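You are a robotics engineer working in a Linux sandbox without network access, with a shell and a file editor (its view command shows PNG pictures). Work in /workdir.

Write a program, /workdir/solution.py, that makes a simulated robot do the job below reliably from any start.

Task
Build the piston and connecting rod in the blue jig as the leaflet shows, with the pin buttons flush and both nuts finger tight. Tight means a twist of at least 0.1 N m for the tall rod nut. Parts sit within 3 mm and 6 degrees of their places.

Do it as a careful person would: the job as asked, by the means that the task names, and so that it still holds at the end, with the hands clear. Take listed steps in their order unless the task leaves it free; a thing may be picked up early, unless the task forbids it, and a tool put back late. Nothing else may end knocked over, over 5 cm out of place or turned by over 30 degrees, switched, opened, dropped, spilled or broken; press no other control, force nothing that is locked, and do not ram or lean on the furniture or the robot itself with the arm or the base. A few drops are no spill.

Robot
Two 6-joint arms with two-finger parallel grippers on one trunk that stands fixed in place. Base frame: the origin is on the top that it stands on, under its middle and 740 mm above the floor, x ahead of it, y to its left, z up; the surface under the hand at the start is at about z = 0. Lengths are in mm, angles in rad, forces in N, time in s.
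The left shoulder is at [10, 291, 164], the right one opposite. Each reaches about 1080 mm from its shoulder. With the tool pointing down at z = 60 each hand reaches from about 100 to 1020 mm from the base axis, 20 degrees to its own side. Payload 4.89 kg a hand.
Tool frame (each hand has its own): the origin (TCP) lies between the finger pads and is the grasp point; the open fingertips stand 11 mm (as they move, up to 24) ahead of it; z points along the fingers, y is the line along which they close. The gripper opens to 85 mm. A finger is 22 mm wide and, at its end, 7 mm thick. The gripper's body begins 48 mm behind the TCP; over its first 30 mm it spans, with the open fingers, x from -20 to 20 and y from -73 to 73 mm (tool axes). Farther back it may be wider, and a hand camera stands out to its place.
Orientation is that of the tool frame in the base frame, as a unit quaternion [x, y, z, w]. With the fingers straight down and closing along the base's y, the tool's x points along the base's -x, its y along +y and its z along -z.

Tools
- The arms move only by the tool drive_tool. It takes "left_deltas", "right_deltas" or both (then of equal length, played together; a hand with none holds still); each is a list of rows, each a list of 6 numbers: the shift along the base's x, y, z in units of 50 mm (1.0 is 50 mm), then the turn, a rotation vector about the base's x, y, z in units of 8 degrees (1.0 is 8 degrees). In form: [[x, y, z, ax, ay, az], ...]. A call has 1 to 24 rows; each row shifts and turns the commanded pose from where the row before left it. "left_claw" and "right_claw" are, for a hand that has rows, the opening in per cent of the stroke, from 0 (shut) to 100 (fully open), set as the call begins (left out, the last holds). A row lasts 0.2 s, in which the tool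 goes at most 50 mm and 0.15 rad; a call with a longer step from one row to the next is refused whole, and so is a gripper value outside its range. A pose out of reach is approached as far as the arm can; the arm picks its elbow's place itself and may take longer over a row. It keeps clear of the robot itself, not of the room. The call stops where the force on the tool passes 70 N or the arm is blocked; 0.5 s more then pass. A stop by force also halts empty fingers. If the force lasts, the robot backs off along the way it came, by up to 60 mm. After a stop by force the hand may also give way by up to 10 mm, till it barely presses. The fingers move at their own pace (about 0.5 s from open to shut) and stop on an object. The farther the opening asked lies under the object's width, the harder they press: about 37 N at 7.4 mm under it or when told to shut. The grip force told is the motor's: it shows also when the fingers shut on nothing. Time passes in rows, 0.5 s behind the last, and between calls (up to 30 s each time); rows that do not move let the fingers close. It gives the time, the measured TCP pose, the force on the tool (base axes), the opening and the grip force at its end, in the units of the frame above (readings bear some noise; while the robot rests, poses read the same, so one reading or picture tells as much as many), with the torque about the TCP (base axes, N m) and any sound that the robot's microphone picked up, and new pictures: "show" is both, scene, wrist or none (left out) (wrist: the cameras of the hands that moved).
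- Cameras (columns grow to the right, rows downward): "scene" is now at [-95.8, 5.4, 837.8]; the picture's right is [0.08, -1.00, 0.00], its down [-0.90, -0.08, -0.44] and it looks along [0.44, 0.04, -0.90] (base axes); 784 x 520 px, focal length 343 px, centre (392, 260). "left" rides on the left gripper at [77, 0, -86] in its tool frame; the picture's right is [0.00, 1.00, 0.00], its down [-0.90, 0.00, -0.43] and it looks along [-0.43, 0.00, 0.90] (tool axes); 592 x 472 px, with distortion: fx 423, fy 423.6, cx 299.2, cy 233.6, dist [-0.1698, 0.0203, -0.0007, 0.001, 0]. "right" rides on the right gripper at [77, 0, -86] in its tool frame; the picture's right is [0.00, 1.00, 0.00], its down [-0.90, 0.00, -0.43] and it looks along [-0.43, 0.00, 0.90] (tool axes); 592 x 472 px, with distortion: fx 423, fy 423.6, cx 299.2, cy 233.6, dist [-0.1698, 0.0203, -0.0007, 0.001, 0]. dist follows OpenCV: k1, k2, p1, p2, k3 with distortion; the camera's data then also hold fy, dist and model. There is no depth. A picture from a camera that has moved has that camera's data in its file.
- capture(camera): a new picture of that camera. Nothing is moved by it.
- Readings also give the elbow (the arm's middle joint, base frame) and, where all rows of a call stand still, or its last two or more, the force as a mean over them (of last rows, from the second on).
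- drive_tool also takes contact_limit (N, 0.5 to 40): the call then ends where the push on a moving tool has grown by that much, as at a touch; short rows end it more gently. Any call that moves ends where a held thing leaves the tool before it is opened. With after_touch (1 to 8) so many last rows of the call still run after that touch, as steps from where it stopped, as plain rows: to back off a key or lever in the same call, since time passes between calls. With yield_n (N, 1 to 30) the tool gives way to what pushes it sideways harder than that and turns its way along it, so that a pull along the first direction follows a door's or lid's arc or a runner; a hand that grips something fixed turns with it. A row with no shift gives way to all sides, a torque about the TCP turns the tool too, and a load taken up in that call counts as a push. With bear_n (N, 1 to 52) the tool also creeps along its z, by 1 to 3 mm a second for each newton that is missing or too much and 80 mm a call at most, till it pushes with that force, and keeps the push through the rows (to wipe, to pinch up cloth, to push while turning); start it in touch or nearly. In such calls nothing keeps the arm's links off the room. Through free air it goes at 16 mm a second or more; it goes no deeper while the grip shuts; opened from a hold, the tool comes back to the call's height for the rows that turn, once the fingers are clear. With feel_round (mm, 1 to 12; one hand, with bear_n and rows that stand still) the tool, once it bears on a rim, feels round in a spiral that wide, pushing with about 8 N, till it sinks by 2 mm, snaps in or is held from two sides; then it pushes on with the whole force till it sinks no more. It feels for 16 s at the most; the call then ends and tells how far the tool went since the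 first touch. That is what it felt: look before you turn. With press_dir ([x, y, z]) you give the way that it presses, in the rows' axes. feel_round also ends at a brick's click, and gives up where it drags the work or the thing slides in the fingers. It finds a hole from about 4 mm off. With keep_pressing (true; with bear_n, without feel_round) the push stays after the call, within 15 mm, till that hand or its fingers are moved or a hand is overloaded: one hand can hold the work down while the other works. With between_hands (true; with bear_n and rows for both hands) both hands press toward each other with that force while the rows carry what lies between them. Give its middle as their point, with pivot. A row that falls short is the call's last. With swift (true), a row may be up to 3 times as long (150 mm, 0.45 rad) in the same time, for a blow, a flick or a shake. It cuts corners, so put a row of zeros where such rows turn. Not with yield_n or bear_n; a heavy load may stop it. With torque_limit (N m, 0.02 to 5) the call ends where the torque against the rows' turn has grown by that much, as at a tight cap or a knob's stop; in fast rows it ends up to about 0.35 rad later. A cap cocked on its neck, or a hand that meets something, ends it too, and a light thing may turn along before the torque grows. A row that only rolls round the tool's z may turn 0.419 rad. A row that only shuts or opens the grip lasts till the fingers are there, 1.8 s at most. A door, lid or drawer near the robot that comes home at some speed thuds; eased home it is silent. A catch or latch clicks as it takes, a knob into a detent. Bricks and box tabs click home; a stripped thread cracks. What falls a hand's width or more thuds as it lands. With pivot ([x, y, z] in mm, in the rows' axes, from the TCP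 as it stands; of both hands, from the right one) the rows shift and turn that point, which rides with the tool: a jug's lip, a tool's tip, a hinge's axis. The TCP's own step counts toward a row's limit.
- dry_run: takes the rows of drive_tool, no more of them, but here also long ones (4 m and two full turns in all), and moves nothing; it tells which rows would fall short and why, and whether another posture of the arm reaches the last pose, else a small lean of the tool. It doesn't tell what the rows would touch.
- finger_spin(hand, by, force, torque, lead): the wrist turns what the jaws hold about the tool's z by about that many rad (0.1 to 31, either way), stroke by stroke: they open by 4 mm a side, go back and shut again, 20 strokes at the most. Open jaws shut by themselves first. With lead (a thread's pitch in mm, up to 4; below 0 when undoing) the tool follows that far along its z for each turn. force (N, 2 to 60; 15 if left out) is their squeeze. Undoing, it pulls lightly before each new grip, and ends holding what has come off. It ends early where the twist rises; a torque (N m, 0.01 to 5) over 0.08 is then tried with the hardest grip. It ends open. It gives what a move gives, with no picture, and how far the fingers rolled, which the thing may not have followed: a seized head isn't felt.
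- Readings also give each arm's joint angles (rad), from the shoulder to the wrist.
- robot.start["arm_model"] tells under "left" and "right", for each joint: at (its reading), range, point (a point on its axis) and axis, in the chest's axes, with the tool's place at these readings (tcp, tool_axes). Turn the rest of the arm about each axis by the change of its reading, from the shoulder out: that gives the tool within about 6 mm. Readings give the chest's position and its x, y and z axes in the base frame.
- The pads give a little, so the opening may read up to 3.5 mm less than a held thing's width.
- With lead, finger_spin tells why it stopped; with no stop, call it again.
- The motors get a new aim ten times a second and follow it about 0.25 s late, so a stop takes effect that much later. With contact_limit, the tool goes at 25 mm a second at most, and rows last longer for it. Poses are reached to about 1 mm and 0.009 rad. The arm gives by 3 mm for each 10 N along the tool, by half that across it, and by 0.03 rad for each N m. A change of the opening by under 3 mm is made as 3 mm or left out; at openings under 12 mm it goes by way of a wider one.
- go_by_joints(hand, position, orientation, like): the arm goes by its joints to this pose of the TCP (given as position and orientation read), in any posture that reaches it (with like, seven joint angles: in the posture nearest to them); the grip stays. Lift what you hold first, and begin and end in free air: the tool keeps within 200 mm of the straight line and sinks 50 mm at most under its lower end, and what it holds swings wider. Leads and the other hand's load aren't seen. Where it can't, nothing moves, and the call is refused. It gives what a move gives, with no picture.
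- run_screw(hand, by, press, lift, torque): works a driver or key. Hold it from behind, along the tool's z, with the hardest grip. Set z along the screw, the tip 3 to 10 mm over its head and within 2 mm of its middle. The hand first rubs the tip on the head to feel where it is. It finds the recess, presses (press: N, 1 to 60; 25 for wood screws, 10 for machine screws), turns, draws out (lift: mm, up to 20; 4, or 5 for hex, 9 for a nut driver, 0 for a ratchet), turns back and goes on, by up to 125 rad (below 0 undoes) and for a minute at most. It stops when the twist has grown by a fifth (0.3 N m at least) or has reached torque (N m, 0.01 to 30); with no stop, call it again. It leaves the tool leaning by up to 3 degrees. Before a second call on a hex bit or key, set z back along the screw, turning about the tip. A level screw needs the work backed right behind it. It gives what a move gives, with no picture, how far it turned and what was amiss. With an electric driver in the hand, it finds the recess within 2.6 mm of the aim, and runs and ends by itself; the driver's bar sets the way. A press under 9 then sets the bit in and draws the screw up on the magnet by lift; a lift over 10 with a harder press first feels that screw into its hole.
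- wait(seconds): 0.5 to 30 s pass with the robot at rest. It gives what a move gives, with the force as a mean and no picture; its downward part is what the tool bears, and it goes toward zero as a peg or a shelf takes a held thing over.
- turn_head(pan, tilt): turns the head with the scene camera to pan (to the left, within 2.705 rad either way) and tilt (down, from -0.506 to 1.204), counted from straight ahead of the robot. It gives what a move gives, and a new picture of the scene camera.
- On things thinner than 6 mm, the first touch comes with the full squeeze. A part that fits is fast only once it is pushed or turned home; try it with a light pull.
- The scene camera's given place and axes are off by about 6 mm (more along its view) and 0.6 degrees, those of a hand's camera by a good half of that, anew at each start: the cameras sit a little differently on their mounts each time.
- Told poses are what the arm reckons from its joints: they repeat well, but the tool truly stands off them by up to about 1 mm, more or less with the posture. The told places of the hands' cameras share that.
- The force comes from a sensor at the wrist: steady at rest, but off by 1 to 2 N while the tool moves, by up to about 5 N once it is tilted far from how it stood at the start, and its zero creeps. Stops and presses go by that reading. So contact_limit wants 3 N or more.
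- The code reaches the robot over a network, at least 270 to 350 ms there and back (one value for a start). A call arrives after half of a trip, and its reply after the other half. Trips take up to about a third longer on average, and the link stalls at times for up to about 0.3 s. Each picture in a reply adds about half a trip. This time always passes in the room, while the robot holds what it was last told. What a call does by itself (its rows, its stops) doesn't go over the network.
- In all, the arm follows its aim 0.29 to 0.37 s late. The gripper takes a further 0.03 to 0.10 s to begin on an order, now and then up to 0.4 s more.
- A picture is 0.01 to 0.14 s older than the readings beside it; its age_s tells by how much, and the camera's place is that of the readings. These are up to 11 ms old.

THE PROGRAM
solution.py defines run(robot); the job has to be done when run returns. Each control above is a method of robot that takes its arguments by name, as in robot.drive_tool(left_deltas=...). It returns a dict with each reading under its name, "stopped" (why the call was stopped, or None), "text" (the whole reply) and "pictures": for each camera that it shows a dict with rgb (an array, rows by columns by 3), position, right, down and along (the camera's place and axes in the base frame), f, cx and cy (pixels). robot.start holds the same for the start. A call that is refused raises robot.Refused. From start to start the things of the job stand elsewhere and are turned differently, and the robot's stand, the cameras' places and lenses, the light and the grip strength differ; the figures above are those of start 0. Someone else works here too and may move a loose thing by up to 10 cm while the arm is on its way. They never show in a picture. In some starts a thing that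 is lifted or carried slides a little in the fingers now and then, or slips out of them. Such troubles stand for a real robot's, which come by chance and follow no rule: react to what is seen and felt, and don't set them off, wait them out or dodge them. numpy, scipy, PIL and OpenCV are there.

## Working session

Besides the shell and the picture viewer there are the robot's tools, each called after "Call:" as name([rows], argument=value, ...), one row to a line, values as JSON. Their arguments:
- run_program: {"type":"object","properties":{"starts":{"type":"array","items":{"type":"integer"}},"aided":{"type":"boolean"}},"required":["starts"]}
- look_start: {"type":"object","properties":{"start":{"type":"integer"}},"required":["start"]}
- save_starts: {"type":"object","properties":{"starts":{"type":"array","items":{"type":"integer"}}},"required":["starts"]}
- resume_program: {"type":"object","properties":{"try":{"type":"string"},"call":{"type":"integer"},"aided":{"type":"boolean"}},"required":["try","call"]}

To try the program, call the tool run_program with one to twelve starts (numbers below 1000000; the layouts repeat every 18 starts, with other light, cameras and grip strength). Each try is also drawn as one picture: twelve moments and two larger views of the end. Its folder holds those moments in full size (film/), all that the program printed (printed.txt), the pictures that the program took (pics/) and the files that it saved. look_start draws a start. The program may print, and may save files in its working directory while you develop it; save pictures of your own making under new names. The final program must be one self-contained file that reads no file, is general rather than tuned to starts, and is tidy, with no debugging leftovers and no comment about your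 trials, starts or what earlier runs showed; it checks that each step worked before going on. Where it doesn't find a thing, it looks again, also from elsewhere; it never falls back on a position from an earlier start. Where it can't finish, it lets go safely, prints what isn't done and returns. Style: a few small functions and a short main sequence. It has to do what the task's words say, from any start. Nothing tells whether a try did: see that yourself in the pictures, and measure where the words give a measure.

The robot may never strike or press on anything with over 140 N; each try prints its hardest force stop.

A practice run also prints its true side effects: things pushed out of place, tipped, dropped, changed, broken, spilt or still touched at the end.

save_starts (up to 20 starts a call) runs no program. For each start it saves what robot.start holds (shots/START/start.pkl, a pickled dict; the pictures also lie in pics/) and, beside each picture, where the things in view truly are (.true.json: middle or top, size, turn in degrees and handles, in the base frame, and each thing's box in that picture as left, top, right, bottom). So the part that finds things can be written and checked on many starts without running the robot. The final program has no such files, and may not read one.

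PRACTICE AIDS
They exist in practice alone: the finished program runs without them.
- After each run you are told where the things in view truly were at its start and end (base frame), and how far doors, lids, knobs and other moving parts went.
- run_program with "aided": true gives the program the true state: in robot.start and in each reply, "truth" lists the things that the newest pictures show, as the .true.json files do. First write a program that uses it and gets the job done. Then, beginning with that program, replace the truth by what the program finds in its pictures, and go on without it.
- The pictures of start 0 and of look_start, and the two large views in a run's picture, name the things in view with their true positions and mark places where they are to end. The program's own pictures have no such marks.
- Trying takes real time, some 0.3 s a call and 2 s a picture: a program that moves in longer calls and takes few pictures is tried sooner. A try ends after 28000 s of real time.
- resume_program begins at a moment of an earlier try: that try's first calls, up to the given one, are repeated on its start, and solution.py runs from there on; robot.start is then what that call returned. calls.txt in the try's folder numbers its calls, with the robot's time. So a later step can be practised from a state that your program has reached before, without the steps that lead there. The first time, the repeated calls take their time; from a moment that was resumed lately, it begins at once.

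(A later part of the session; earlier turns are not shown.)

```bash
cd /workdir; cat src/30_vision* src/35_search*
```

```text
# ---------------------------------------------------------------- pictures

class View:
    """A picture with its camera; `blind` holds triangles of what stands before the scene."""

    def __init__(self, picture):
        u, _, vt = np.linalg.svd(np.array([picture["right"], picture["down"], picture["along"]]).T)
        self.pose = self.told = frame(picture["position"], u @ vt)
        self.focus = np.array([picture["f"], picture.get("fy", picture["f"])])
        self.centre = np.array([picture["cx"], picture["cy"]]) - 0.5
        self.lens = np.array(picture.get("dist", np.zeros(5)), float)
        self.image = cv2.GaussianBlur(np.asarray(picture["rgb"], np.float32), (0, 0), 0.7)
        self.blind, self.field = np.zeros((0, 3, 3)), None

    @property
    def eye(self):
        return self.pose[:3, 3]

    def project(self, points):
        q = (points - self.eye) @ self.pose[:3, :3]
        x = q[..., :2] / np.maximum(q[..., 2:], 1.0)
        r2 = np.minimum((x * x).sum(-1, keepdims=True), 2.0)
        k1, k2, skew = self.lens[0], self.lens[1], self.lens[[3, 2]]
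        return (x * (1 + k1 * r2 + k2 * r2 * r2 + 2 * (x @ skew)[..., None]) + r2 * skew) * self.focus + self.centre

    def on_level(self, pixels, z):
        """The points at height z that these pixels look at."""
        flat = (np.asarray(pixels, float).reshape(-1, 1, 2) - self.centre) / self.focus
        flat = cv2.undistortPointsIter(flat, np.eye(3), self.lens, None, None, (3, 20, 1e-8))[:, 0]
        rays = np.c_[flat, np.ones(len(flat))] @ self.pose[:3, :3].T
        return self.eye + rays * (z - self.eye[2]) / np.minimum(rays[:, 2:], -0.05)

    def frames(self, points, margin=3):
        pixels = self.project(points)
        inside = (pixels > margin) & (pixels < np.array(self.image.shape[1::-1]) - 1 - margin)
        return inside.all(-1) & ((points - self.eye) @ self.pose[:3, 2] > 20)

    def sample(self, pixels):
        pixels = pixels.astype(np.float32)
        return cv2.remap(self.image, pixels[..., 0], pixels[..., 1], cv2.INTER_LINEAR,
                         borderMode=cv2.BORDER_REPLICATE)


def hidden(eye, points, triangles):
    """Which of the points lie behind one of the triangles."""
    a, b, c = (triangles - eye).astype(np.float32).transpose(1, 0, 2)
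    rays = (points - eye - 0.6 * unit(points - eye)).astype(np.float32)
    volume = (np.cross(a, b) * c).sum(1)
    solid = abs(volume) > 1e-2
    u, v, w = (rays @ (np.cross(p, q)[solid] / volume[solid, None]).T for p, q in ((a, b), (b, c), (c, a)))
    return ((np.minimum(np.minimum(u, v), w) > 0) & (u + v + w > 1)).any(1)


def outline(view, solid, cover=Shape(), gap=3.0):
    """Points on the edges of a solid that the view shows, `gap` pixels apart, and their directions."""
    a, b, n1, n2 = solid.edges.transpose(1, 0, 2)
    front1, front2 = ((view.eye - a) * n1).sum(1) > 0, ((view.eye - a) * n2).sum(1) > 0
    shown = np.where(solid.sharp, front1 | front2, front1 != front2)
    a, b = a[shown], b[shown]
    length = np.clip(norm(view.project(a) - view.project(b), axis=1), 1e-6, 700)
    ends = np.r_[0, np.cumsum(length)]
    marks = np.arange(gap / 2, ends[-1], gap)
    edge = np.searchsorted(ends, marks) - 1
    points = a[edge] + (b - a)[edge] * ((marks - ends[edge]) / length[edge])[:, None]
    keep = view.frames(points)
    keep[keep] = ~hidden(view.eye, points[keep], np.r_[solid.triangles, cover.triangles, view.blind])
    return points[keep], unit(b - a)[edge[keep]]


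def across(view, points, directions):
    """The pixels of points on edges, and the edges' normals in the picture."""
    pixels = view.project(points)
    return pixels, unit(view.project(points + 0.2 * directions) - pixels)[:, ::-1] * (1, -1)


def edge_offsets(view, pixels, normals, reach):
    """How far along each normal the likeliest edge in the picture lies, and how clear it is (0 to 1)."""
    span = np.arange(-reach - 1.5, reach + 1.51, 0.5)
    line = pixels[:, None] + normals[:, None] * span[:, None]
    profile = sum(view.sample(line + normals[:, None, ::-1] * (k, -k)) for k in (-1.5, 0, 1.5)) / 3
    slope = norm(profile[:, 2:] - profile[:, :-2], axis=2)
    low, mid, high, span = slope[:, :-2], slope[:, 1:-1], slope[:, 2:], span[2:-2]
    merit = (mid >= low) * (mid > high) * np.sqrt(mid) * np.exp(-0.5 * (span / (0.6 * reach)) ** 2)
    best = np.arange(len(pixels)), merit.argmax(1)
    low, mid, high = low[best], mid[best], high[best]
    offsets = span[best[1]] + np.clip(0.25 * (low - high) / np.minimum(low + high - 2 * mid, -1e-6), -0.5, 0.5)
    return offsets, np.clip((mid - 2) / 8, 0, 1) * (merit[best] > 0)


def edge_support(view, points, directions, shifts):
    """For each of the shifts, how many of these edge points it lays on edges in the picture."""
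    if len(points) == 0:
        return np.zeros(len(shifts))
    normals = 2 * across(view, points, directions)[1]
    pixels = view.project(points + shifts[:, None])
    return np.clip(norm(view.sample(pixels + normals) - view.sample(pixels - normals), axis=2) / 20, 0, 1).sum(1)


def slid(shape, pose, views, cover, axes, span):
    """The pose, shifted along two axes to where the shape fits best."""
    shifts = np.mgrid[-span:span:21j, -span:span:21j].reshape(2, -1).T @ axes
    support = sum(edge_support(view, *outline(view, shape.at(pose), cover, 5), shifts) for view in views)
    return shift(*shifts[np.argmax((support + 1) * (1 - 0.1 * norm(shifts, axis=1) / span))]) @ pose


def edge_equations(view, points, directions, pivot, reach):
    """For a twist about `pivot`: how it moves edge points in the picture, how far they should go, and weights."""
    if len(points) < 3:
        return np.zeros((0, 6)), np.zeros(0), np.zeros(0)
    pixels, normals = across(view, points, directions)
    local = apply(inv(pivot), points)
    slopes = [((view.project(apply(pivot @ twist(0.01 * e), local)) - pixels) * normals).sum(1) / 0.01
              for e in np.eye(6)]
    return (np.array(slopes).T,) + edge_offsets(view, pixels, normals, reach)


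def solve_robustly(slopes, offsets, weights, reach, spread, so_far):
    """The step that best closes the offsets, heeding outliers little and the total's expected spread."""
    stiffness = 1 / np.maximum(spread, 1e-4) ** 2
    step = np.zeros(len(spread))
    for _ in range(6):
        w = 0.3 * weights / (1 + ((offsets - slopes @ step) / (0.3 * reach)) ** 2) ** 2
        step = np.linalg.solve(slopes.T @ (slopes * w[:, None]) + np.diag(stiffness),
                               slopes.T @ (w * offsets) - stiffness * so_far)
    return step


def fit(shape, pose, views, spread, cover=Shape(), reaches=(5, 4, 3, 2, 2), pivot=np.eye(4)):
    """Moves a shape onto the edges in the views; `spread` is how far each twist about `pivot` may go.

    Gives the pose and the share of the shape's edges that the views bear out."""
    total = np.zeros(6)
    for reach in reaches:
        solid = shape.at(pose)
        rows = [edge_equations(view, *outline(view, solid, cover), pose @ pivot, reach) for view in views]
        slopes, offsets, weights = (np.concatenate(part) for part in zip(*rows))
        if len(offsets) < 10:
            return pose, 0.0
        step = solve_robustly(slopes, offsets, weights, reach, np.array(spread, float), total)
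        pose, total = pose @ pivot @ twist(step) @ inv(pivot), total + step
    return pose, weights[abs(offsets - slopes @ step) < 1].sum() / (len(weights) + 10)


def refit(shape, pose, views, spread, cover, pivot, axes, span):
    """Fits a shape where it is expected, unless it fits clearly better after a shift along the two axes."""
    here, there = (fit(shape, start, views, spread, cover, pivot=pivot)
                   for start in (pose, slid(shape, pose, views, cover, axes, span)))
    return there if there[1] > here[1] + 0.05 else here


# ---------------------------------------------------------------- finding things

UPRIGHT, ON_END, OVERTURNED = np.eye(4), turn("x", 90), turn("x", 180)

# The ways in which a thing can rest, each with the turn about z after which it looks the same.
RESTS = {
    "jig": [(UPRIGHT, 180)], "rack": [(UPRIGHT, 180)],
    "pin board": [(UPRIGHT, 360)], "bearing board": [(UPRIGHT, 360)],
    "piston": [(UPRIGHT, 180), (OVERTURNED, 1), (ON_END, 360), (turn("y", 90), 360)],
    "rod": [(turn("x", 89), 360)],
    "pin": [(UPRIGHT, 180), (ON_END, 1)],
    "button": [(ON_END, 1), (turn("x", -14), 360)],
    "shell": [(UPRIGHT, 180), (OVERTURNED, 180), (ON_END, 360)],
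    "gauge": [(UPRIGHT, 180), (ON_END, 1)],
    "cap": [(UPRIGHT, 180), (OVERTURNED, 180), (ON_END, 360)],
    "nut": [(UPRIGHT, 60), (OVERTURNED, 1), (turn("x", 98), 360)],
}
FLAT, LEANING, LEVEL = (5, 5, 1, 0.01, 0.01, 8), (5, 5, 4, 8, 8, 8), np.eye(3)[:2]
FIXTURES = ("jig", "leaflet", "rack", "pin board", "bearing board")
FEET = sum((lathe([(radius, 0), (radius, 100)]).at(shift(x, y)) for x, y, radius in
            ((0, 0, 50), (60, 420, 95), (60, -420, 95))), Shape())
BENCH = np.array([[-330.0, -560.0], [760.0, 560.0]])


def middle(shape):
    return (shape.triangles.min((0, 1)) + shape.triangles.max((0, 1))) / 2


def resting(shape, attitude):
    """The pose of a shape that lies in this attitude on z = 0, with its middle over the origin."""
    points = apply(attitude, shape.triangles.reshape(-1, 3))
    return shift(*-(points.min(0) + points.max(0))[:2] / 2, -points[:, 2].min()) @ attitude


def edge_field(view):
    """A view's edges on a map of the table round the camera's foot: doubled direction times clarity; sight."""
    coarse = np.mgrid[-395:396:10, -395:396:10, 0:1].T[0] * view.eye[2] / 300 + view.eye * (1, 1, 0)
    points = coarse.reshape(-1, 3)
    seen = (view.frames(points) & ~hidden(view.eye, points, view.blind)).reshape(80, 80, 1)
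    fine = cv2.resize(np.dstack([view.project(coarse), seen]).astype(np.float32), (800, 800))
    picture, seen = view.sample(fine[..., :2]), fine[..., 2] > 0.95
    gx, gy = (cv2.Sobel(picture, cv2.CV_32F, *axis, scale=1 / 8) for axis in ((1, 0), (0, 1)))
    cosine, sine = (gx * gx - gy * gy).sum(2), (2 * gx * gy).sum(2)
    power = np.hypot(cosine, sine) + 1e-6
    clarity = np.clip((np.sqrt(power) - 2) / 7, 0, 1) * seen / power
    return (127 * np.dstack([cosine * clarity, sine * clarity, seen])).astype(np.int8)


def height_map(solid):
    """Gives a function that tells how high the solid stands over points of the table."""
    top = np.zeros((np.ptp(BENCH, axis=0)[::-1] / 2).astype(int), np.float32)
    for corners in solid.triangles[np.argsort(solid.triangles[..., 2].max(1))]:
        cv2.fillConvexPoly(top, np.round((corners[:, :2] - BENCH[0]) / 2).astype(np.int32), corners[:, 2].max())

    def height_at(points):
        cells = np.clip(np.round((points[..., :2] - BENCH[0]) / 2).astype(int), 0, np.array(top.shape[::-1]) - 1)
        return top[cells[..., 1], cells[..., 0]]
    return height_at


class Chart:
    """A grid over a part of the table, on which the edges of all views are laid at any level."""

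    def __init__(self, views, corners, cell):
        self.origin, self.cell = corners[0], cell
        self.size = tuple(int(n) for n in (corners[1] - corners[0]) / cell)
        self.fields, self.levels = [], {}
        for view in views:
            view.field = edge_field(view) if view.field is None else view.field
            side = int(800 / max(300 * cell / view.eye[2], 1))
            field = cv2.resize(view.field.astype(np.float32) / 127, (side, side), interpolation=cv2.INTER_AREA)
            field = cv2.GaussianBlur(field, (0, 0), 0.4 if side == 800 else 0.7)
            field[..., :2] /= np.maximum(np.hypot(field[..., :1], field[..., 1:2]), min(side / 640, 1))
            self.fields.append((view.eye, field))

    def edges_at(self, z):
        if z not in self.levels:
            total = np.zeros(self.size[::-1] + (3,), np.float32)
            for eye, field in self.fields:
                scale = len(field) * 0.375 / max(eye[2] - z, 1)
                onto = np.c_[np.eye(2) * scale * self.cell, (self.origin - eye[:2]) * scale + (len(field) - 1) / 2]
                total += cv2.warpAffine(field, onto, self.size, flags=cv2.INTER_LINEAR | cv2.WARP_INVERSE_MAP)
            self.levels[z] = [np.pad(total[..., k] / (total[..., 2] + 0.4), 40) for k in (0, 1)]
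        return self.levels[z]

    def match(self, points, directions):
        """How well edges at these points are borne out, with the origin over each cell."""
        score = np.zeros(self.size[::-1], np.float32)
        for point, angle in zip(points, 2 * np.arctan2(directions[:, 1], directions[:, 0])):
            x, y = np.round(point[:2] / self.cell).astype(int) + 40
            level = round(point[2] / (2 * self.cell)) * 2 * self.cell
            for edges, share in zip(self.edges_at(level), (-np.cos(angle), -np.sin(angle))):
                cv2.scaleAdd(edges[y:y + self.size[1], x:x + self.size[0]], share / len(points), score, score)
        return score


def top_view(solid, cell):
    """Points on the level edges that a solid shows from above, and their directions."""
    above = View(dict(rgb=np.zeros((200, 200)), position=(0, 0, 3000), right=(1, 0, 0), down=(0, -1, 0),
                      along=(0, 0, -1), f=3000 / cell, cx=100, cy=100))
    points, directions = outline(above, solid, gap=1.2)
    level = np.flatnonzero(abs(directions[:, 2]) < 0.5)
    level = level[::1 + len(level) // 70]
    return points[level], directions[level]


def likely_poses(shape, rests, floors, views, ground, corners):
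    """The poses at which a resting shape fits the views' edges best, where the ground leaves room for it.

    Each comes with a handicap, which is for lying in an unusual way."""
    radius = norm(np.ptp(shape.triangles, axis=(0, 1))[:2]) / 2
    chart = Chart(views, corners, np.clip(radius / 20, 1.5, 6))
    top, found = ground(chart.origin + chart.cell * np.indices(chart.size).T), []
    for (attitude, period), floor in product(rests, floors):
        room = cv2.erode(abs(top - floor), np.ones((3, 3))) < 4
        if not room.any():
            continue
        rest, handicap = shift(z=floor) @ resting(shape, attitude), 0.1 * (attitude is not rests[0][0])
        points, directions = top_view(shape.at(rest), chart.cell)
        turns = [turn("z", yaw) for yaw in np.arange(0, period, np.degrees(1.8 * chart.cell / radius))]
        best, which = np.zeros_like(top), np.zeros(top.shape, int)
        for index, turned in enumerate(turns):
            score = chart.match(apply(turned, points), apply(turned, directions))
            which[score > best], best = index, np.maximum(best, score)
        best *= room
        for _ in range(5):
            _, score, _, cell = cv2.minMaxLoc(best)
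            place = shift(*chart.origin + chart.cell * np.array(cell)) @ turns[which[cell[::-1]]]
            found.append((score - handicap / 2, place @ rest, handicap))
            cv2.circle(best, cell, 6, 0, -1)
    return [entry[1:] for entry in sorted(found, key=lambda entry: -entry[0])[:8] if entry[0] > 0.05]


def level_pivot(shape, pose):
    """The base's axes at the middle of a shape, in the shape's frame."""
    return frame(middle(shape), pose[:3, :3].T)


def fit_resting(shape, pose, views, cover, may_lean, span=6):
    """Fits a shape without tilting it, unless a lean fits clearly better."""
    pose, pivot = slid(shape, pose, views, cover, LEVEL, span), level_pivot(shape, pose)
    flat = fit(shape, pose, views, FLAT, cover, pivot=pivot)
    leaning = fit(shape, flat[0], views, LEANING, cover, (6, 5, 4, 3, 2, 2), pivot) if may_lean else flat
    return leaning if leaning[1] > flat[1] + 0.07 else flat


def locate(name, shape, views, cover, corners=BENCH, haunts=()):
    """Where in the views a thing rests, among the things in `cover`, and how well it fits there.

    It may rest on the table, on a board or at one of its haunts."""
    loose, ground = kind_of(name) not in FIXTURES, height_map(cover + FEET)

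    def tried(pose, handicap, free=True):
        place = apply(pose, middle(shape))
        near = sorted((view for view in views if view.frames(place)), key=lambda view: norm(view.eye - place))[:5]
        pose, quality = fit_resting(shape, pose, near, cover, loose, 6 if loose else 16) if near else (pose, 0)
        afloat = apply(pose, shape.triangles)[..., 2].min() - ground(place)
        pose = shift(z=-afloat) @ pose if free and abs(afloat) < 2.5 else pose
        points = skin_at(name, pose)
        sunk = free and np.mean(np.maximum(points[:, 2], 0) < ground(points) - 3) > 0.15
        return 0 if sunk else quality - handicap, pose, handicap, free

    guesses = likely_poses(shape, RESTS[kind_of(name)], (0, 11) if loose else (0,), views, ground, corners)
    found = [tried(*guess) for guess in guesses] + [tried(pose, 0, False) for pose in haunts]
    for _, pose, *rest in sorted(found, key=lambda entry: -entry[0])[:2]:
        pivot = level_pivot(shape, pose)
        found += [tried(pose @ pivot @ turn("z", yaw) @ inv(pivot), *rest) for yaw in (-10, 0, 10)]
    quality, pose = max(found, key=lambda entry: entry[0], default=(0, np.eye(4)))[:2]
    return pose, quality


def locate_leaflet(view):
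    """The pose at which the leaflet's face is best seen as a white sheet on a darker ground, and how well."""
    def border(margin):
        u, v = 210 + margin, 153 + margin
        corners = np.array([(-u, -v), (u, -v), (u, v), (-u, v)])
        y, up = np.linspace(corners, np.roll(corners, 1, 0), 8, endpoint=False).reshape(-1, 2).T
        return np.c_[0.5 * up - 20, y, 0.866 * up + 132]

    places = np.mgrid[120:720:12, -300:300:12, 0:1].reshape(3, -1).T
    best = np.eye(4), 0.0
    for yaw in np.r_[-30:31:3, 150:211:3]:
        inside, outside = (view.sample(view.project(apply(turn("z", yaw), border(margin) + places[:, None]))).min(2)
                           for margin in (-8, 14))
        score = np.clip((inside - outside) / 40, -1, 1).mean(1)
        if score.max() > best[1]:
            best = turn("z", yaw) @ shift(*places[score.argmax()]), score.max()
    return best


def pad_edges(view):
    """Points on those edges of the finger pads that their own camera sees best, and their directions."""
    ends = np.array([(11, 6.5, -34), (11, 6.5, -4), (11, 1.4, -35), (11, 1.4, -4), (-11, 0, -34), (-11, 0, -4),
                     (11, 1.5, -3.7), (11, 6.5, -3.7), (11, 2, -37.6), (11, 6.5, -37.6), (-8, 0, 0), (8, 0, 0)])
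    ends += (0, view.opening / 2, tip_reach(view.opening))
    ends = apply(view.tool, np.r_[ends, ends * (1, -1, 1)])
    return np.linspace(ends[::2], ends[1::2], 8).reshape(-1, 3), np.tile(unit(ends[1::2] - ends[::2]), (8, 1))


def calibrate(views, jig):
    """How a hand's camera sits off its told place, from its pads and the jig. Gives that and the jig's pose."""
    shifts = np.mgrid[-9:9:0.8, -9:9:0.8, -16:16:0.8].reshape(3, -1).T
    support = sum(edge_support(view, *pad_edges(view), shifts @ view.told[:3, :3].T) for view in views[:3])
    total, spread = np.r_[-shifts[support.argmax()], np.zeros(7)], np.array([4, 4, 4, 0.4, 0.4, 0.4, 20, 20, 3, 10])
    for view in views:
        view.pose = view.told @ twist(total[:6])
    jig = slid(SHAPES["jig"], jig, views, Shape(), LEVEL, 15)
    for reach in (6, 5, 4, 3, 2, 2):
        rows = []
        for view in views:
            view.pose = view.told @ twist(total[:6])
            edges = outline(view, SHAPES["jig"].at(jig))
            slopes, offsets, weights = edge_equations(view, *edges, view.pose, reach)
            rows.append((np.c_[-slopes, edge_equations(view, *edges, jig, reach)[0][:, [0, 1, 2, 5]]], offsets, weights))
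            slopes, offsets, weights = edge_equations(view, *pad_edges(view), view.pose, min(reach, 4))
            rows.append((np.c_[-slopes, np.zeros((len(slopes), 4))], offsets, weights))
        step = solve_robustly(*(np.concatenate(part) for part in zip(*rows)), reach, spread, total)
        total, jig = total + step, jig @ shift(*step[6:9]) @ turn("z", step[9])
    return twist(total[:6]), jig
```

```bash
cd /workdir; cat src/40_arms* src/50_find* src/60_plan*
```

```text
# ---------------------------------------------------------------- moving and looking

ROW_UNITS = np.array([50, 50, 50, 8, 8, 8])
ASIDE, FAR_ASIDE, PARKING_HEIGHT = 20, 120, 600


class Arm:
    """One arm, with what it was last told, what it holds and how its camera sits."""

    def __init__(self, robot, side):
        self.robot, self.side, self.reading = robot, side, robot.start
        self.bias, self.mount = np.eye(4), np.eye(4)
        self.aim, self.opening = self.pose, self.width
        self.holds = self.grip = self.exit = None
        self.busy = False

    @property
    def pose(self):
        axes = Rotation.from_quat(self.reading[self.side + "_orientation"]).as_matrix()
        return self.bias @ frame(self.reading[self.side + "_position"], axes)

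    @property
    def width(self):
        return self.reading[self.side + "_width"]

    @property
    def parked(self):
        return posture_of(self.side, self.aim)[2] > PARKING_HEIGHT - 30

    @property
    def load(self):
        """The box about the held part, in the tool's frame."""
        if self.holds is None:
            return None
        points = skin_at(self.holds, inv(self.grip))[:, :3]
        return np.c_[points.min(0) - 2, points.max(0) + 2].ravel()

    def rows(self, poses):
        steps = [step_between(a, b) / ROW_UNITS for a, b in zip([self.aim] + poses, poses)]
        return {self.side + "_deltas": np.array(steps).tolist()}

    def drive(self, poses, opening=None, **limits):
        """Plays one row for each pose. Gives the reason if the robot stopped."""
        self.opening = self.opening if opening is None else min(opening, WIDE_OPEN)
        claw = {self.side + "_claw": 100 * self.opening / WIDE_OPEN} if opening is not None else {}
        self.reading = self.robot.drive_tool(**self.rows(poses), **claw, **limits)
        miss = step_between(poses[-1], self.pose)
        lost = self.reading["stopped"] or norm(miss[:3]) > 3 or norm(miss[3:]) > 2
        self.aim = self.pose if lost else stepped(poses[-1], miss * (0 if limits else 0.5))
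        watch(self, poses, limits)  # dev
        return self.reading["stopped"]

    def glide(self, poses, pace=45, **limits):
        """Moves through the poses on straight lines. Gives the reason if the robot stopped."""
        poses = [p for a, b in zip([self.aim] + poses, poses) for p in line(a, b, pace)]
        while poses:
            poses = line(self.aim, poses[0], 49) + poses[1:]
            if self.drive(poses[:24], **limits):
                return self.reading["stopped"]
            poses = poses[24:]
        return None

    def move(self, poses, pace=45, **limits):
        """Glides to the last pose, or raises a setback."""
        stopped = self.glide(poses, pace, **limits)
        if stopped or apart(self.pose, poses[-1])[0] > 5:
            raise Setback(f"the {self.side} arm did not get there ({(stopped or 'it fell short')[:100]})")

    def settle(self, pose):
        for _ in range(3):
            if any(np.greater(apart(self.pose, pose), (0.6, 0.5))):
                self.move([pose], 10)

    def set_jaws(self, opening):
        self.drive([self.aim], opening)

    def back_off(self):
        """Leaves a tight place by the way that was noted on entering it."""
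        if self.exit is not None:
            self.glide([self.exit], 5, contact_limit=25)
        self.exit, self.busy = None, False

    def fault(self, poses):
        """Why the arm could not go through the poses, if so."""
        try:
            reply = self.robot.dry_run(**self.rows(poses))
        except self.robot.Refused as refusal:
            return str(refusal)
        return None if "every row is in reach" in reply else reply["text"]


class Cell:
    """The two arms and what is known of the things about them."""

    def __init__(self, robot):
        self.robot = robot
        self.arms = [Arm(robot, side) for side in SIDES]
        self.things, self.last_seen = {}, {}
        self.kept, self.built = list(KEPT), []

    def parts_in(self, holder):
        return [name for name in self.kept if KEPT[name][0] == holder]

    def place(self, name, pose):
        self.things[name] = self.last_seen[name] = pose
        for part in self.parts_in(name):
            self.place(part, pose @ KEPT[part][1])

    def forget(self, name):
        self.kept = [part for part in self.kept if part != name]
        for thing in [name] + self.parts_in(name):
            self.things.pop(thing, None)

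    def shape(self, name):
        """A thing's shape, with the parts that it keeps."""
        return sum((shape_of(part).at(KEPT[part][1]) for part in self.parts_in(name)), shape_of(name))

    def solid(self, names=None, without=()):
        """The known things, or some of them, as one shape."""
        names = self.things if names is None else names
        return sum((shape_of(name).at(self.things[name]) for name in names if name not in without), Shape())

    def other(self, arm):
        return self.arms[arm is self.arms[0]]

    def free_arms(self):
        return [arm for arm in self.arms if not arm.busy and arm.holds is None]

    def parking(self, arm, swing):
        """Where a hand will be once it has been asked to swing aside."""
        now = posture_of(arm.side, arm.aim)[0]
        swing = min(swing, swing_limits(arm.side, arm.aim, self.things)[1] - 3)
        if arm.busy or arm.parked and now > swing - 3:
            return arm.aim
        return pose_of(arm.side, (max(swing, now), 330, PARKING_HEIGHT, 0, 0, 0))

    def room(self, arm, swing=FAR_ASIDE, without=()):
        """The room that an arm has once the other has swung aside; with no swing, the other stays."""
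        other = self.other(arm)
        things = {name: pose for name, pose in self.things.items() if name not in without}
        return Room(arm.side, swing_limits(arm.side, arm.aim, things), things,
                    links(other.side, other.aim if swing is None else self.parking(other, swing)))

    def look(self, arm):
        reply = self.robot.capture(camera=arm.side)
        view = View(reply["pictures"][arm.side])
        view.opening, view.tool = arm.width, arm.bias @ view.told @ inv(CAMERA)
        view.pose = arm.bias @ view.told @ arm.mount
        bars = MAST + links(arm.side, arm.pose)[:3] + links(self.other(arm).side, self.other(arm).pose)
        keep(view, arm, self, reply)  # dev
        view.blind = sum((bar(*link) for link in bars), finger_shape(arm.width).at(view.tool)).triangles
        return view


def cheapest(options, surcharge):
    """Yields options by cost plus surcharge. They come sorted by cost; few surcharges get worked out."""
    waiting = []
    for index, (cost, *option) in enumerate(options):
        while waiting and waiting[0][0] <= cost:
            yield heapq.heappop(waiting)[2]
        cost += surcharge(*option)
        if cost < np.inf:
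            heapq.heappush(waiting, (cost, index, option))
    yield from (option for _, _, option in sorted(waiting))


def by_cost(options):
    return sorted(options, key=lambda option: option[0])


def follow(arm, route, opening=None):
    """Goes up first, so that the corner is not cut and the jaws open in free air."""
    if apart(arm.aim, route[0])[0] > 3:
        arm.move(route[:1])
    if opening is not None and opening != arm.opening:
        arm.set_jaws(opening)
    arm.move(route[1:])


def park(cell, arm, swing=ASIDE):
    goal = cell.parking(arm, swing)
    if goal is not arm.aim:
        route = cell.room(arm, None).route(arm.aim, goal, arm.width, arm.load)
        if route is None:
            raise Setback(f"the {arm.side} arm has no way out")
        follow(arm, route)


def travel(cell, arm, goal, opening=None, then=()):
    """Takes the hand to the goal, provided that it can go on to the poses in `then`. Tells whether it did."""
    width = arm.width if opening is None else opening
    for swing in (ASIDE, FAR_ASIDE):
        room = cell.room(arm, swing)
        route = room.route(arm.aim, goal, width, arm.load)
        if route is None or any(room.clearance(pose, width) == -99 for pose in then):
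            continue
        park(cell, cell.other(arm), swing)
        trial = route[:1] + route[-2:0:-(len(route) // 5 + 1)][::-1] + [goal]
        for pose in then:
            leg = across_to(arm.side, trial[-1], pose)
            trial += leg[::-max(len(leg) // 4 + 1, 6)][::-1]
        fault = arm.fault(trial[:24])
        if fault is None:
            follow(arm, route, opening)
            return True
        note("fault", arm.side, fault[:150])  # dev
        if "other arm" not in fault:
            break
    return False


def look_at(cell, target, distance, yaw=None, slant=0, arms=None):
    """A picture of the target, taken as nearly as can be with the hand at this yaw and the sight at this slant."""
    def camera_stops(arm):
        room, roll = cell.room(arm), posture_of(arm.side, arm.aim)[5]
        for turned, slanted in product(range(0, 360, 30), {slant, 0, 20, 35}):
            sight = frame(target) @ turn("z", turned) @ turn("y", -slanted) @ shift(z=distance)
            pose = sight @ turn("y", 15) @ DOWN @ frame(-CAMERA[:3, 3])
            change = abs(posture_of(arm.side, pose)[5] - roll) / 8 if yaw is None else abs(wrap(turned - yaw))
            yield change + abs(slanted - slant) + effort(arm, target), arm, room, pose, sight[:3, 3]

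    def blocked(arm, room, pose, eye):
        sight = np.c_[np.linspace(0.9 * target + 0.1 * eye, eye, 12), np.zeros(12)]
        free = (room.clearance(pose, WIDE_OPEN) > 22
                and ball_gap(sight, np.r_[room.robot, balls_along(links(arm.side, pose)[:3])]) > 10)
        return 100 * hidden(eye, target[None] + (0, 0, 8), cover)[0] if free else np.inf

    cover = cell.solid().triangles
    stops = by_cost(stop for arm in arms or cell.free_arms() for stop in camera_stops(arm))
    for arm, _, pose, _ in islice(cheapest(stops, blocked), 12):
        if travel(cell, arm, pose, WIDE_OPEN):
            return [cell.look(arm)]
    return []


def effort(arm, place):
    """The cost of using this arm at this place: for coming out of its parking, and for reaching across."""
    return 30 * arm.parked + 0.2 * max(-place[1] * SIDES[arm.side], 0)


# ---------------------------------------------------------------- getting to know the bench

INNER_STOPS, OUTER_STOPS = (np.array([(390, y, 0), (110, y, 0), (110, -y, 0), (390, -y, 0)], float) for y in (110, 330))
CERTAIN, SURE, LIKELY = 0.55, 0.4, 0.22


def around(place, span):
    return np.clip(place[:2] + np.array([[-span], [span]]), *BENCH)


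def tour(cell, stops, arms=None):
    return [view for stop in stops for view in look_at(cell, stop, 430, arms=arms)]


def searches(cell, name):
    """Where to look for a thing next, and which part of the bench to search then: near its last place, then all."""
    if name in cell.last_seen:
        place = np.r_[np.clip(cell.last_seen[name][:2, 3], *BENCH), 0]
        yield [place], around(place, 140)
        yield [place + step for step in ((90, 90, 0), (-90, 90, 0), (-90, -90, 0), (90, -90, 0))], around(place, 260)
    yield np.r_[OUTER_STOPS[:2], INNER_STOPS, OUTER_STOPS[2:]], BENCH
    yield [np.array([x, y, 0.0]) for x, y in ((560, -330), (250, -220), (-120, -150), (-120, 150), (250, 220), (560, 330))], BENCH


def find(cell, name, views, haunts=()):
    """Finds a thing in the views or in new ones, which it adds to them. Unless it is certain, it looks closely."""
    shape, cover = cell.shape(name), cell.solid()
    for stops, corners in chain([((), BENCH)] if views else [], searches(cell, name)):
        views += tour(cell, stops)
        for _ in range(2):
            pose, quality = locate(name, shape, views, cover, corners, haunts)
            note("locate", name, pose, quality)  # dev
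            if quality < LIKELY:
                break
            if quality < CERTAIN or len(stops):
                place, distance = apply(pose, middle(shape)), 200 + np.ptp(shape.triangles, axis=(0, 1)).max()
                close = [view for yaw in (-60, 60) for view in look_at(cell, place, distance, yaw, 20)]
                views += close
                pose, quality = locate(name, shape, close, cover, around(place, 20), haunts)
                note("closely", name, pose, quality)  # dev
            if quality > SURE:
                return cell.place(name, pose)
    raise Unfinished(f"the {name} was not found")


def set_up(cell, arm, views):
    """Finds how an arm's camera sits and how the arm errs, so that it sees the jig at its place on z = 0."""
    jig, new = cell.things["jig"], []
    for yaw, slant in ((-80, 30), (0, 10), (80, 30), (-150 * SIDES[arm.side], 20)):
        new += look_at(cell, jig[:3, 3] + (0, 0, 60), 360, yaw, slant, [arm])
    mount, seen = calibrate(new, jig) if len(new) > 1 else (None, None)
    if mount is None or fit(SHAPES["jig"], seen, new, [0.01] * 6, reaches=(2,))[1] < SURE:
        raise Setback(f"the {arm.side} camera does not agree with the jig")
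    if views:
        cell.place("jig", shift(z=-seen[2, 3]) @ seen)
    arm.mount, arm.bias = mount, frame(cell.things["jig"][:3, 3] - seen[:3, 3])
    arm.aim = arm.bias @ arm.aim
    note("set up", arm.side, seen, arm.bias[:3, 3])  # dev
    for view in views + new:
        view.pose, view.field = arm.bias @ view.told @ mount, None
    return views + new


def find_jig(cell, arm):
    """Finds the leaflet and the jig roughly, with one arm. Gives the views."""
    cell.place("leaflet", locate_leaflet(View(cell.robot.start["pictures"]["scene"]))[0])
    views = []
    for stops in (INNER_STOPS, INNER_STOPS * (1, 0, 1) + (60, 0, 0)):
        views += tour(cell, stops * (1, SIDES[arm.side], 1), [arm])
        pose, quality = locate("jig", SHAPES["jig"], views, cell.solid(["leaflet"]))
        note("jig", pose, quality)  # dev
        if quality > LIKELY:
            cell.place("jig", pose)
            return views
    raise Unfinished("the jig was not found")


def survey(cell):
    """Finds all things. The arm that is turned farther inward begins, as the rack may stand by a shoulder."""
    first, second = sorted(cell.arms, key=lambda arm: posture_of(arm.side, arm.aim)[0])
    for arm in cell.arms:
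        arm.aim, arm.bias, arm.mount = inv(arm.bias) @ arm.aim, np.eye(4), np.eye(4)
    cell.things.clear()
    park(cell, second)
    views = set_up(cell, first, find_jig(cell, first))
    second.busy = True
    find(cell, "rack", views)
    second.busy = False
    views += set_up(cell, second, [])
    views += tour(cell, OUTER_STOPS * (1, SIDES[second.side], 1))
    cell.place("leaflet", fit_resting(SHAPES["leaflet"], cell.things["leaflet"], views, Shape(), False, 20)[0])
    for name in ("bearing board", "pin board", "piston", "cap", "first nut", "second nut"):
        find(cell, name, views)
    jig = cell.things["jig"]
    if (inv(jig) @ cell.things["pin board"])[1, 3] > 0:
        cell.place("jig", jig @ turn("z", 180))
    return True


# ---------------------------------------------------------------- choosing grasps

# A grasp is the tool's pose in a part's frame, with the part's width there and the opening to come with.
Grasp = namedtuple("Grasp", "pose width opening cost")
# A goal is a pose for a part, the way from there to where it sets out, and the things to take sight on.
Goal = namedtuple("Goal", "pose way guides cost")

HOVER, SPARE, MOST_TILT = 40, 8, 62
HALF_TURNS = [UPRIGHT, turn("z", 180)]
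ROLLS = [turn("y", angle) for angle in range(0, 360, 30)]
ROUND_ABOUT = {"pin": 1, "button": 1, "gauge": 1, "nut": 2}
SYMMETRIES = {"piston": HALF_TURNS, "rod": HALF_TURNS, "shell": HALF_TURNS, "cap": HALF_TURNS, "button": ROLLS,
              "pin": [a @ b for a in HALF_TURNS for b in ROLLS], "gauge": [a @ b for a in HALF_TURNS for b in ROLLS],
              "nut": [turn("z", angle) for angle in range(0, 360, 60)]}

# Where a part can be pinched: point, turn of the closing line from y, width, how far the tips may go past the
# point (the farther, the more sliding the grasp outlasts), how far the pads may be set off to the side, cost.
PINCHES = {
    "piston": [((0, 0, z), yaw, 56, (16, 8), (0,), abs(yaw) / 2) for z in (38, 12) for yaw in (0, -20, 20, -55, 55, 90)],
    "rod": [((0, 0, 12), 90, 64.8, (9,), (0,), 0), ((0, 0, -10), 90, 74, (3,), (0, -8, 8), 20)],
    "pin": [((0, -14.5, 0), 90, 14, (9,), (-7, 7), 0), ((0, -13, 0), 90, 14, (4,), (-7, 7), 20)],
    "button": [((0, 0.7, 0), 90, 14, (7,), (-8.5, 8.5), 0), ((0, 1.2, 0), 90, 14, (2.5,), (-8.5, 8.5), 20)],
    "shell": [((x, 0, z), 0, 25.2, (9, 2.2), (0, -7, 7), abs(x)) for x, z in arc(20, 210, 330, 5)],
    "gauge": [((0, 0, 0), 0, 26, (5,), (0,), 0), ((0, -6, 0), 90, 33.4, (4,), (0, -7, 7), 30)],
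    "cap": [((0, 0, 10), 90, 73.4, (7, 3), (0, -8, 8), 0), ((0, 0, 29), 0, 20, (4,), (0,), 10),
            ((0, 0, 31), 0, 20, (4,), (0, -7, 7), 18), ((0, 0, 14), 90, 73.4, (3,), (-4, 4), 20)],
    "nut": [((0, 0, 11.5), 0, 13, (7.5, 4), (0, -7, 7), 0), ((0, 0, 10), 90, 15, (3,), (0, -7, 7), 60)],
}


@cache
def grasps_of(kind):
    grasps = {}
    for (point, yaw, width, depths, offsets, cost), same in product(PINCHES[kind], SYMMETRIES[kind]):
        for swing, depth, offset, flip in product(range(0, 360, 15), depths, offsets, HALF_TURNS):
            pose = (same @ frame(point) @ turn("z", yaw) @ DOWN @ turn("y", swing)
                    @ shift(offset, 0, depth - tip_reach(width)) @ flip)
            for spare, extra in ((14, 0), (7, 10)):
                grasps[np.round(pose * 20).astype(int).tobytes(), spare] = Grasp(
                    pose, width, min(width + spare, WIDE_OPEN), cost + extra + abs(offset) + 3 * (depths[0] - depth))
    return list(grasps.values())


def variants(name, goals):
    """The goals in all turns in which the part looks the same."""
    return [goal._replace(pose=goal.pose @ same) for goal in goals for same in SYMMETRIES[kind_of(name)]]


def tilts(parts, grips):
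    """The tool's tilt for each pose of a part and each grip; infinite where it is too much."""
    angles = np.degrees(np.arccos(np.clip(-np.array(parts)[:, 2, :3] @ np.array(grips)[:, :3, 2].T, -1, 1)))
    return np.where(angles < MOST_TILT + 3 * (len(grips) == 1), angles, np.inf)


def taking_cost(room, tool, grasp):
    hover = tool @ shift(z=-HOVER)
    return room.crowding([tool, tool @ shift(z=-15), hover, shift(z=60) @ hover], grasp.opening)


def putting_cost(room, goal, grip, width, least=0.3):
    tool = goal.pose @ grip
    way_in = [frame(share * goal.way) @ tool for share in (0, 1, 0.5, 0.2)]
    way_out = [tool, tool @ shift(z=-HOVER), shift(z=60) @ tool @ shift(z=-HOVER)]
    cost = room.crowding(way_in, width, least)
    return cost + room.crowding(way_out, min(width + SPARE, WIDE_OPEN), least) if cost < np.inf else cost


def plans(cell, name, goals, arms):
    """Yields arm, grasp and goal by which a part can be taken to a goal: the best first, and no two alike."""
    part, goals = cell.things[name], variants(name, goals)
    grasps = grasps_of(kind_of(name))
    costs = tilts([part], [grasp.pose for grasp in grasps])[0] + [grasp.cost for grasp in grasps]
    grasps, costs = [grasp for grasp, cost in zip(grasps, costs) if cost < np.inf], costs[costs < np.inf]
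    costs = (costs + tilts([goal.pose for goal in goals], [grasp.pose for grasp in grasps])
             + [[goal.cost + 0.05 * apart(part, goal.pose)[1]] for goal in goals])
    costs = np.array([costs + effort(arm, part[:3, 3]) for arm in arms])
    order = np.argsort(costs, axis=None)[:min(np.isfinite(costs).sum(), 100000)]
    rooms, offered = {arm: (cell.room(arm), cell.room(arm, without=[name])) for arm in arms}, set()

    @cache
    def at_source(arm, index):
        tool, grasp = part @ grasps[index].pose, grasps[index]
        cost = taking_cost(rooms[arm][0], tool, grasp)
        return cost + rooms[arm][1].crowding([tool], grasp.width) if cost < np.inf else cost

    def likeness(arm, goal, index):
        return arm, np.round(np.array([part, goal.pose]) @ grasps[index].pose * (3, 3, 3, 0.02)).astype(int).tobytes()

    def surcharge(arm, goal, index):
        cost = np.inf if likeness(arm, goal, index) in offered else at_source(arm, index)
        return cost + putting_cost(rooms[arm][1], goal, *grasps[index][:2]) if cost < np.inf else cost

    options = ((costs[a, g, k], arms[a], goals[g], k) for a, g, k in zip(*np.unravel_index(order, costs.shape)))
    for arm, goal, index in cheapest(options, surcharge):
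        if likeness(arm, goal, index) not in offered:
            offered.add(likeness(arm, goal, index))
            yield arm, grasps[index], goal


def placings(cell, arm, goals):
    """Yields the goals that the held part can be taken to, the best first."""
    goals, room, part = variants(arm.holds, goals), cell.room(arm), arm.pose @ inv(arm.grip)
    costs = tilts([goal.pose for goal in goals], [arm.grip])[:, 0]
    options = by_cost((cost + goal.cost + 0.05 * apart(part, goal.pose)[1], goal)
                      for cost, goal in zip(costs, goals) if cost < np.inf)
    return (goal for goal, in cheapest(options, lambda goal: putting_cost(room, goal, arm.grip, arm.width, -1)))


def spare_goals(cell, name, final):
    """Places to set a part down at, in order to take it anew: the better, the more it lies as it finally shall."""
    kind, shape = kind_of(name), shape_of(name)
    spots = np.mgrid[150:411:20, -330:331:20].reshape(2, -1).T
    taken = np.concatenate([skin_at(*thing)[:, :2] for thing in cell.things.items() if thing[0] != name])
    free = cdist(spots, taken).min(1) - norm(np.ptp(shape.triangles, axis=(0, 1))) / 2
    costs = np.where(free > 15, 2000 / np.clip(free, 15, 70) + 0.1 * norm(spots - (330, 0), axis=1), np.inf)
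    goals = []
    for _ in range(5):
        spot, cost = spots[costs.argmin()], costs.min()
        costs[norm(spots - spot, axis=1) < 90] = np.inf
        for (attitude, _), yaw in product(RESTS[kind], range(0, 360, 30)):
            upward = max((attitude @ same)[2, :3] @ final.pose[2, :3] for same in SYMMETRIES[kind])
            goals.append(Goal(shift(*spot) @ turn("z", yaw) @ resting(shape, attitude), np.array([0, 0, 25]), [],
                              cost + 2.5 * np.degrees(np.arccos(np.clip(upward, -1, 1)))))
    if name in KEPT and kind != "button" and KEPT[name][0] in cell.things:
        holder, seat = KEPT[name]
        goals.append(Goal(cell.things[holder] @ seat, np.array([0, 0, 115 if kind == "rod" else 35]), [holder], 0))
    return [goal for goal in goals if goal.cost < np.inf]
```

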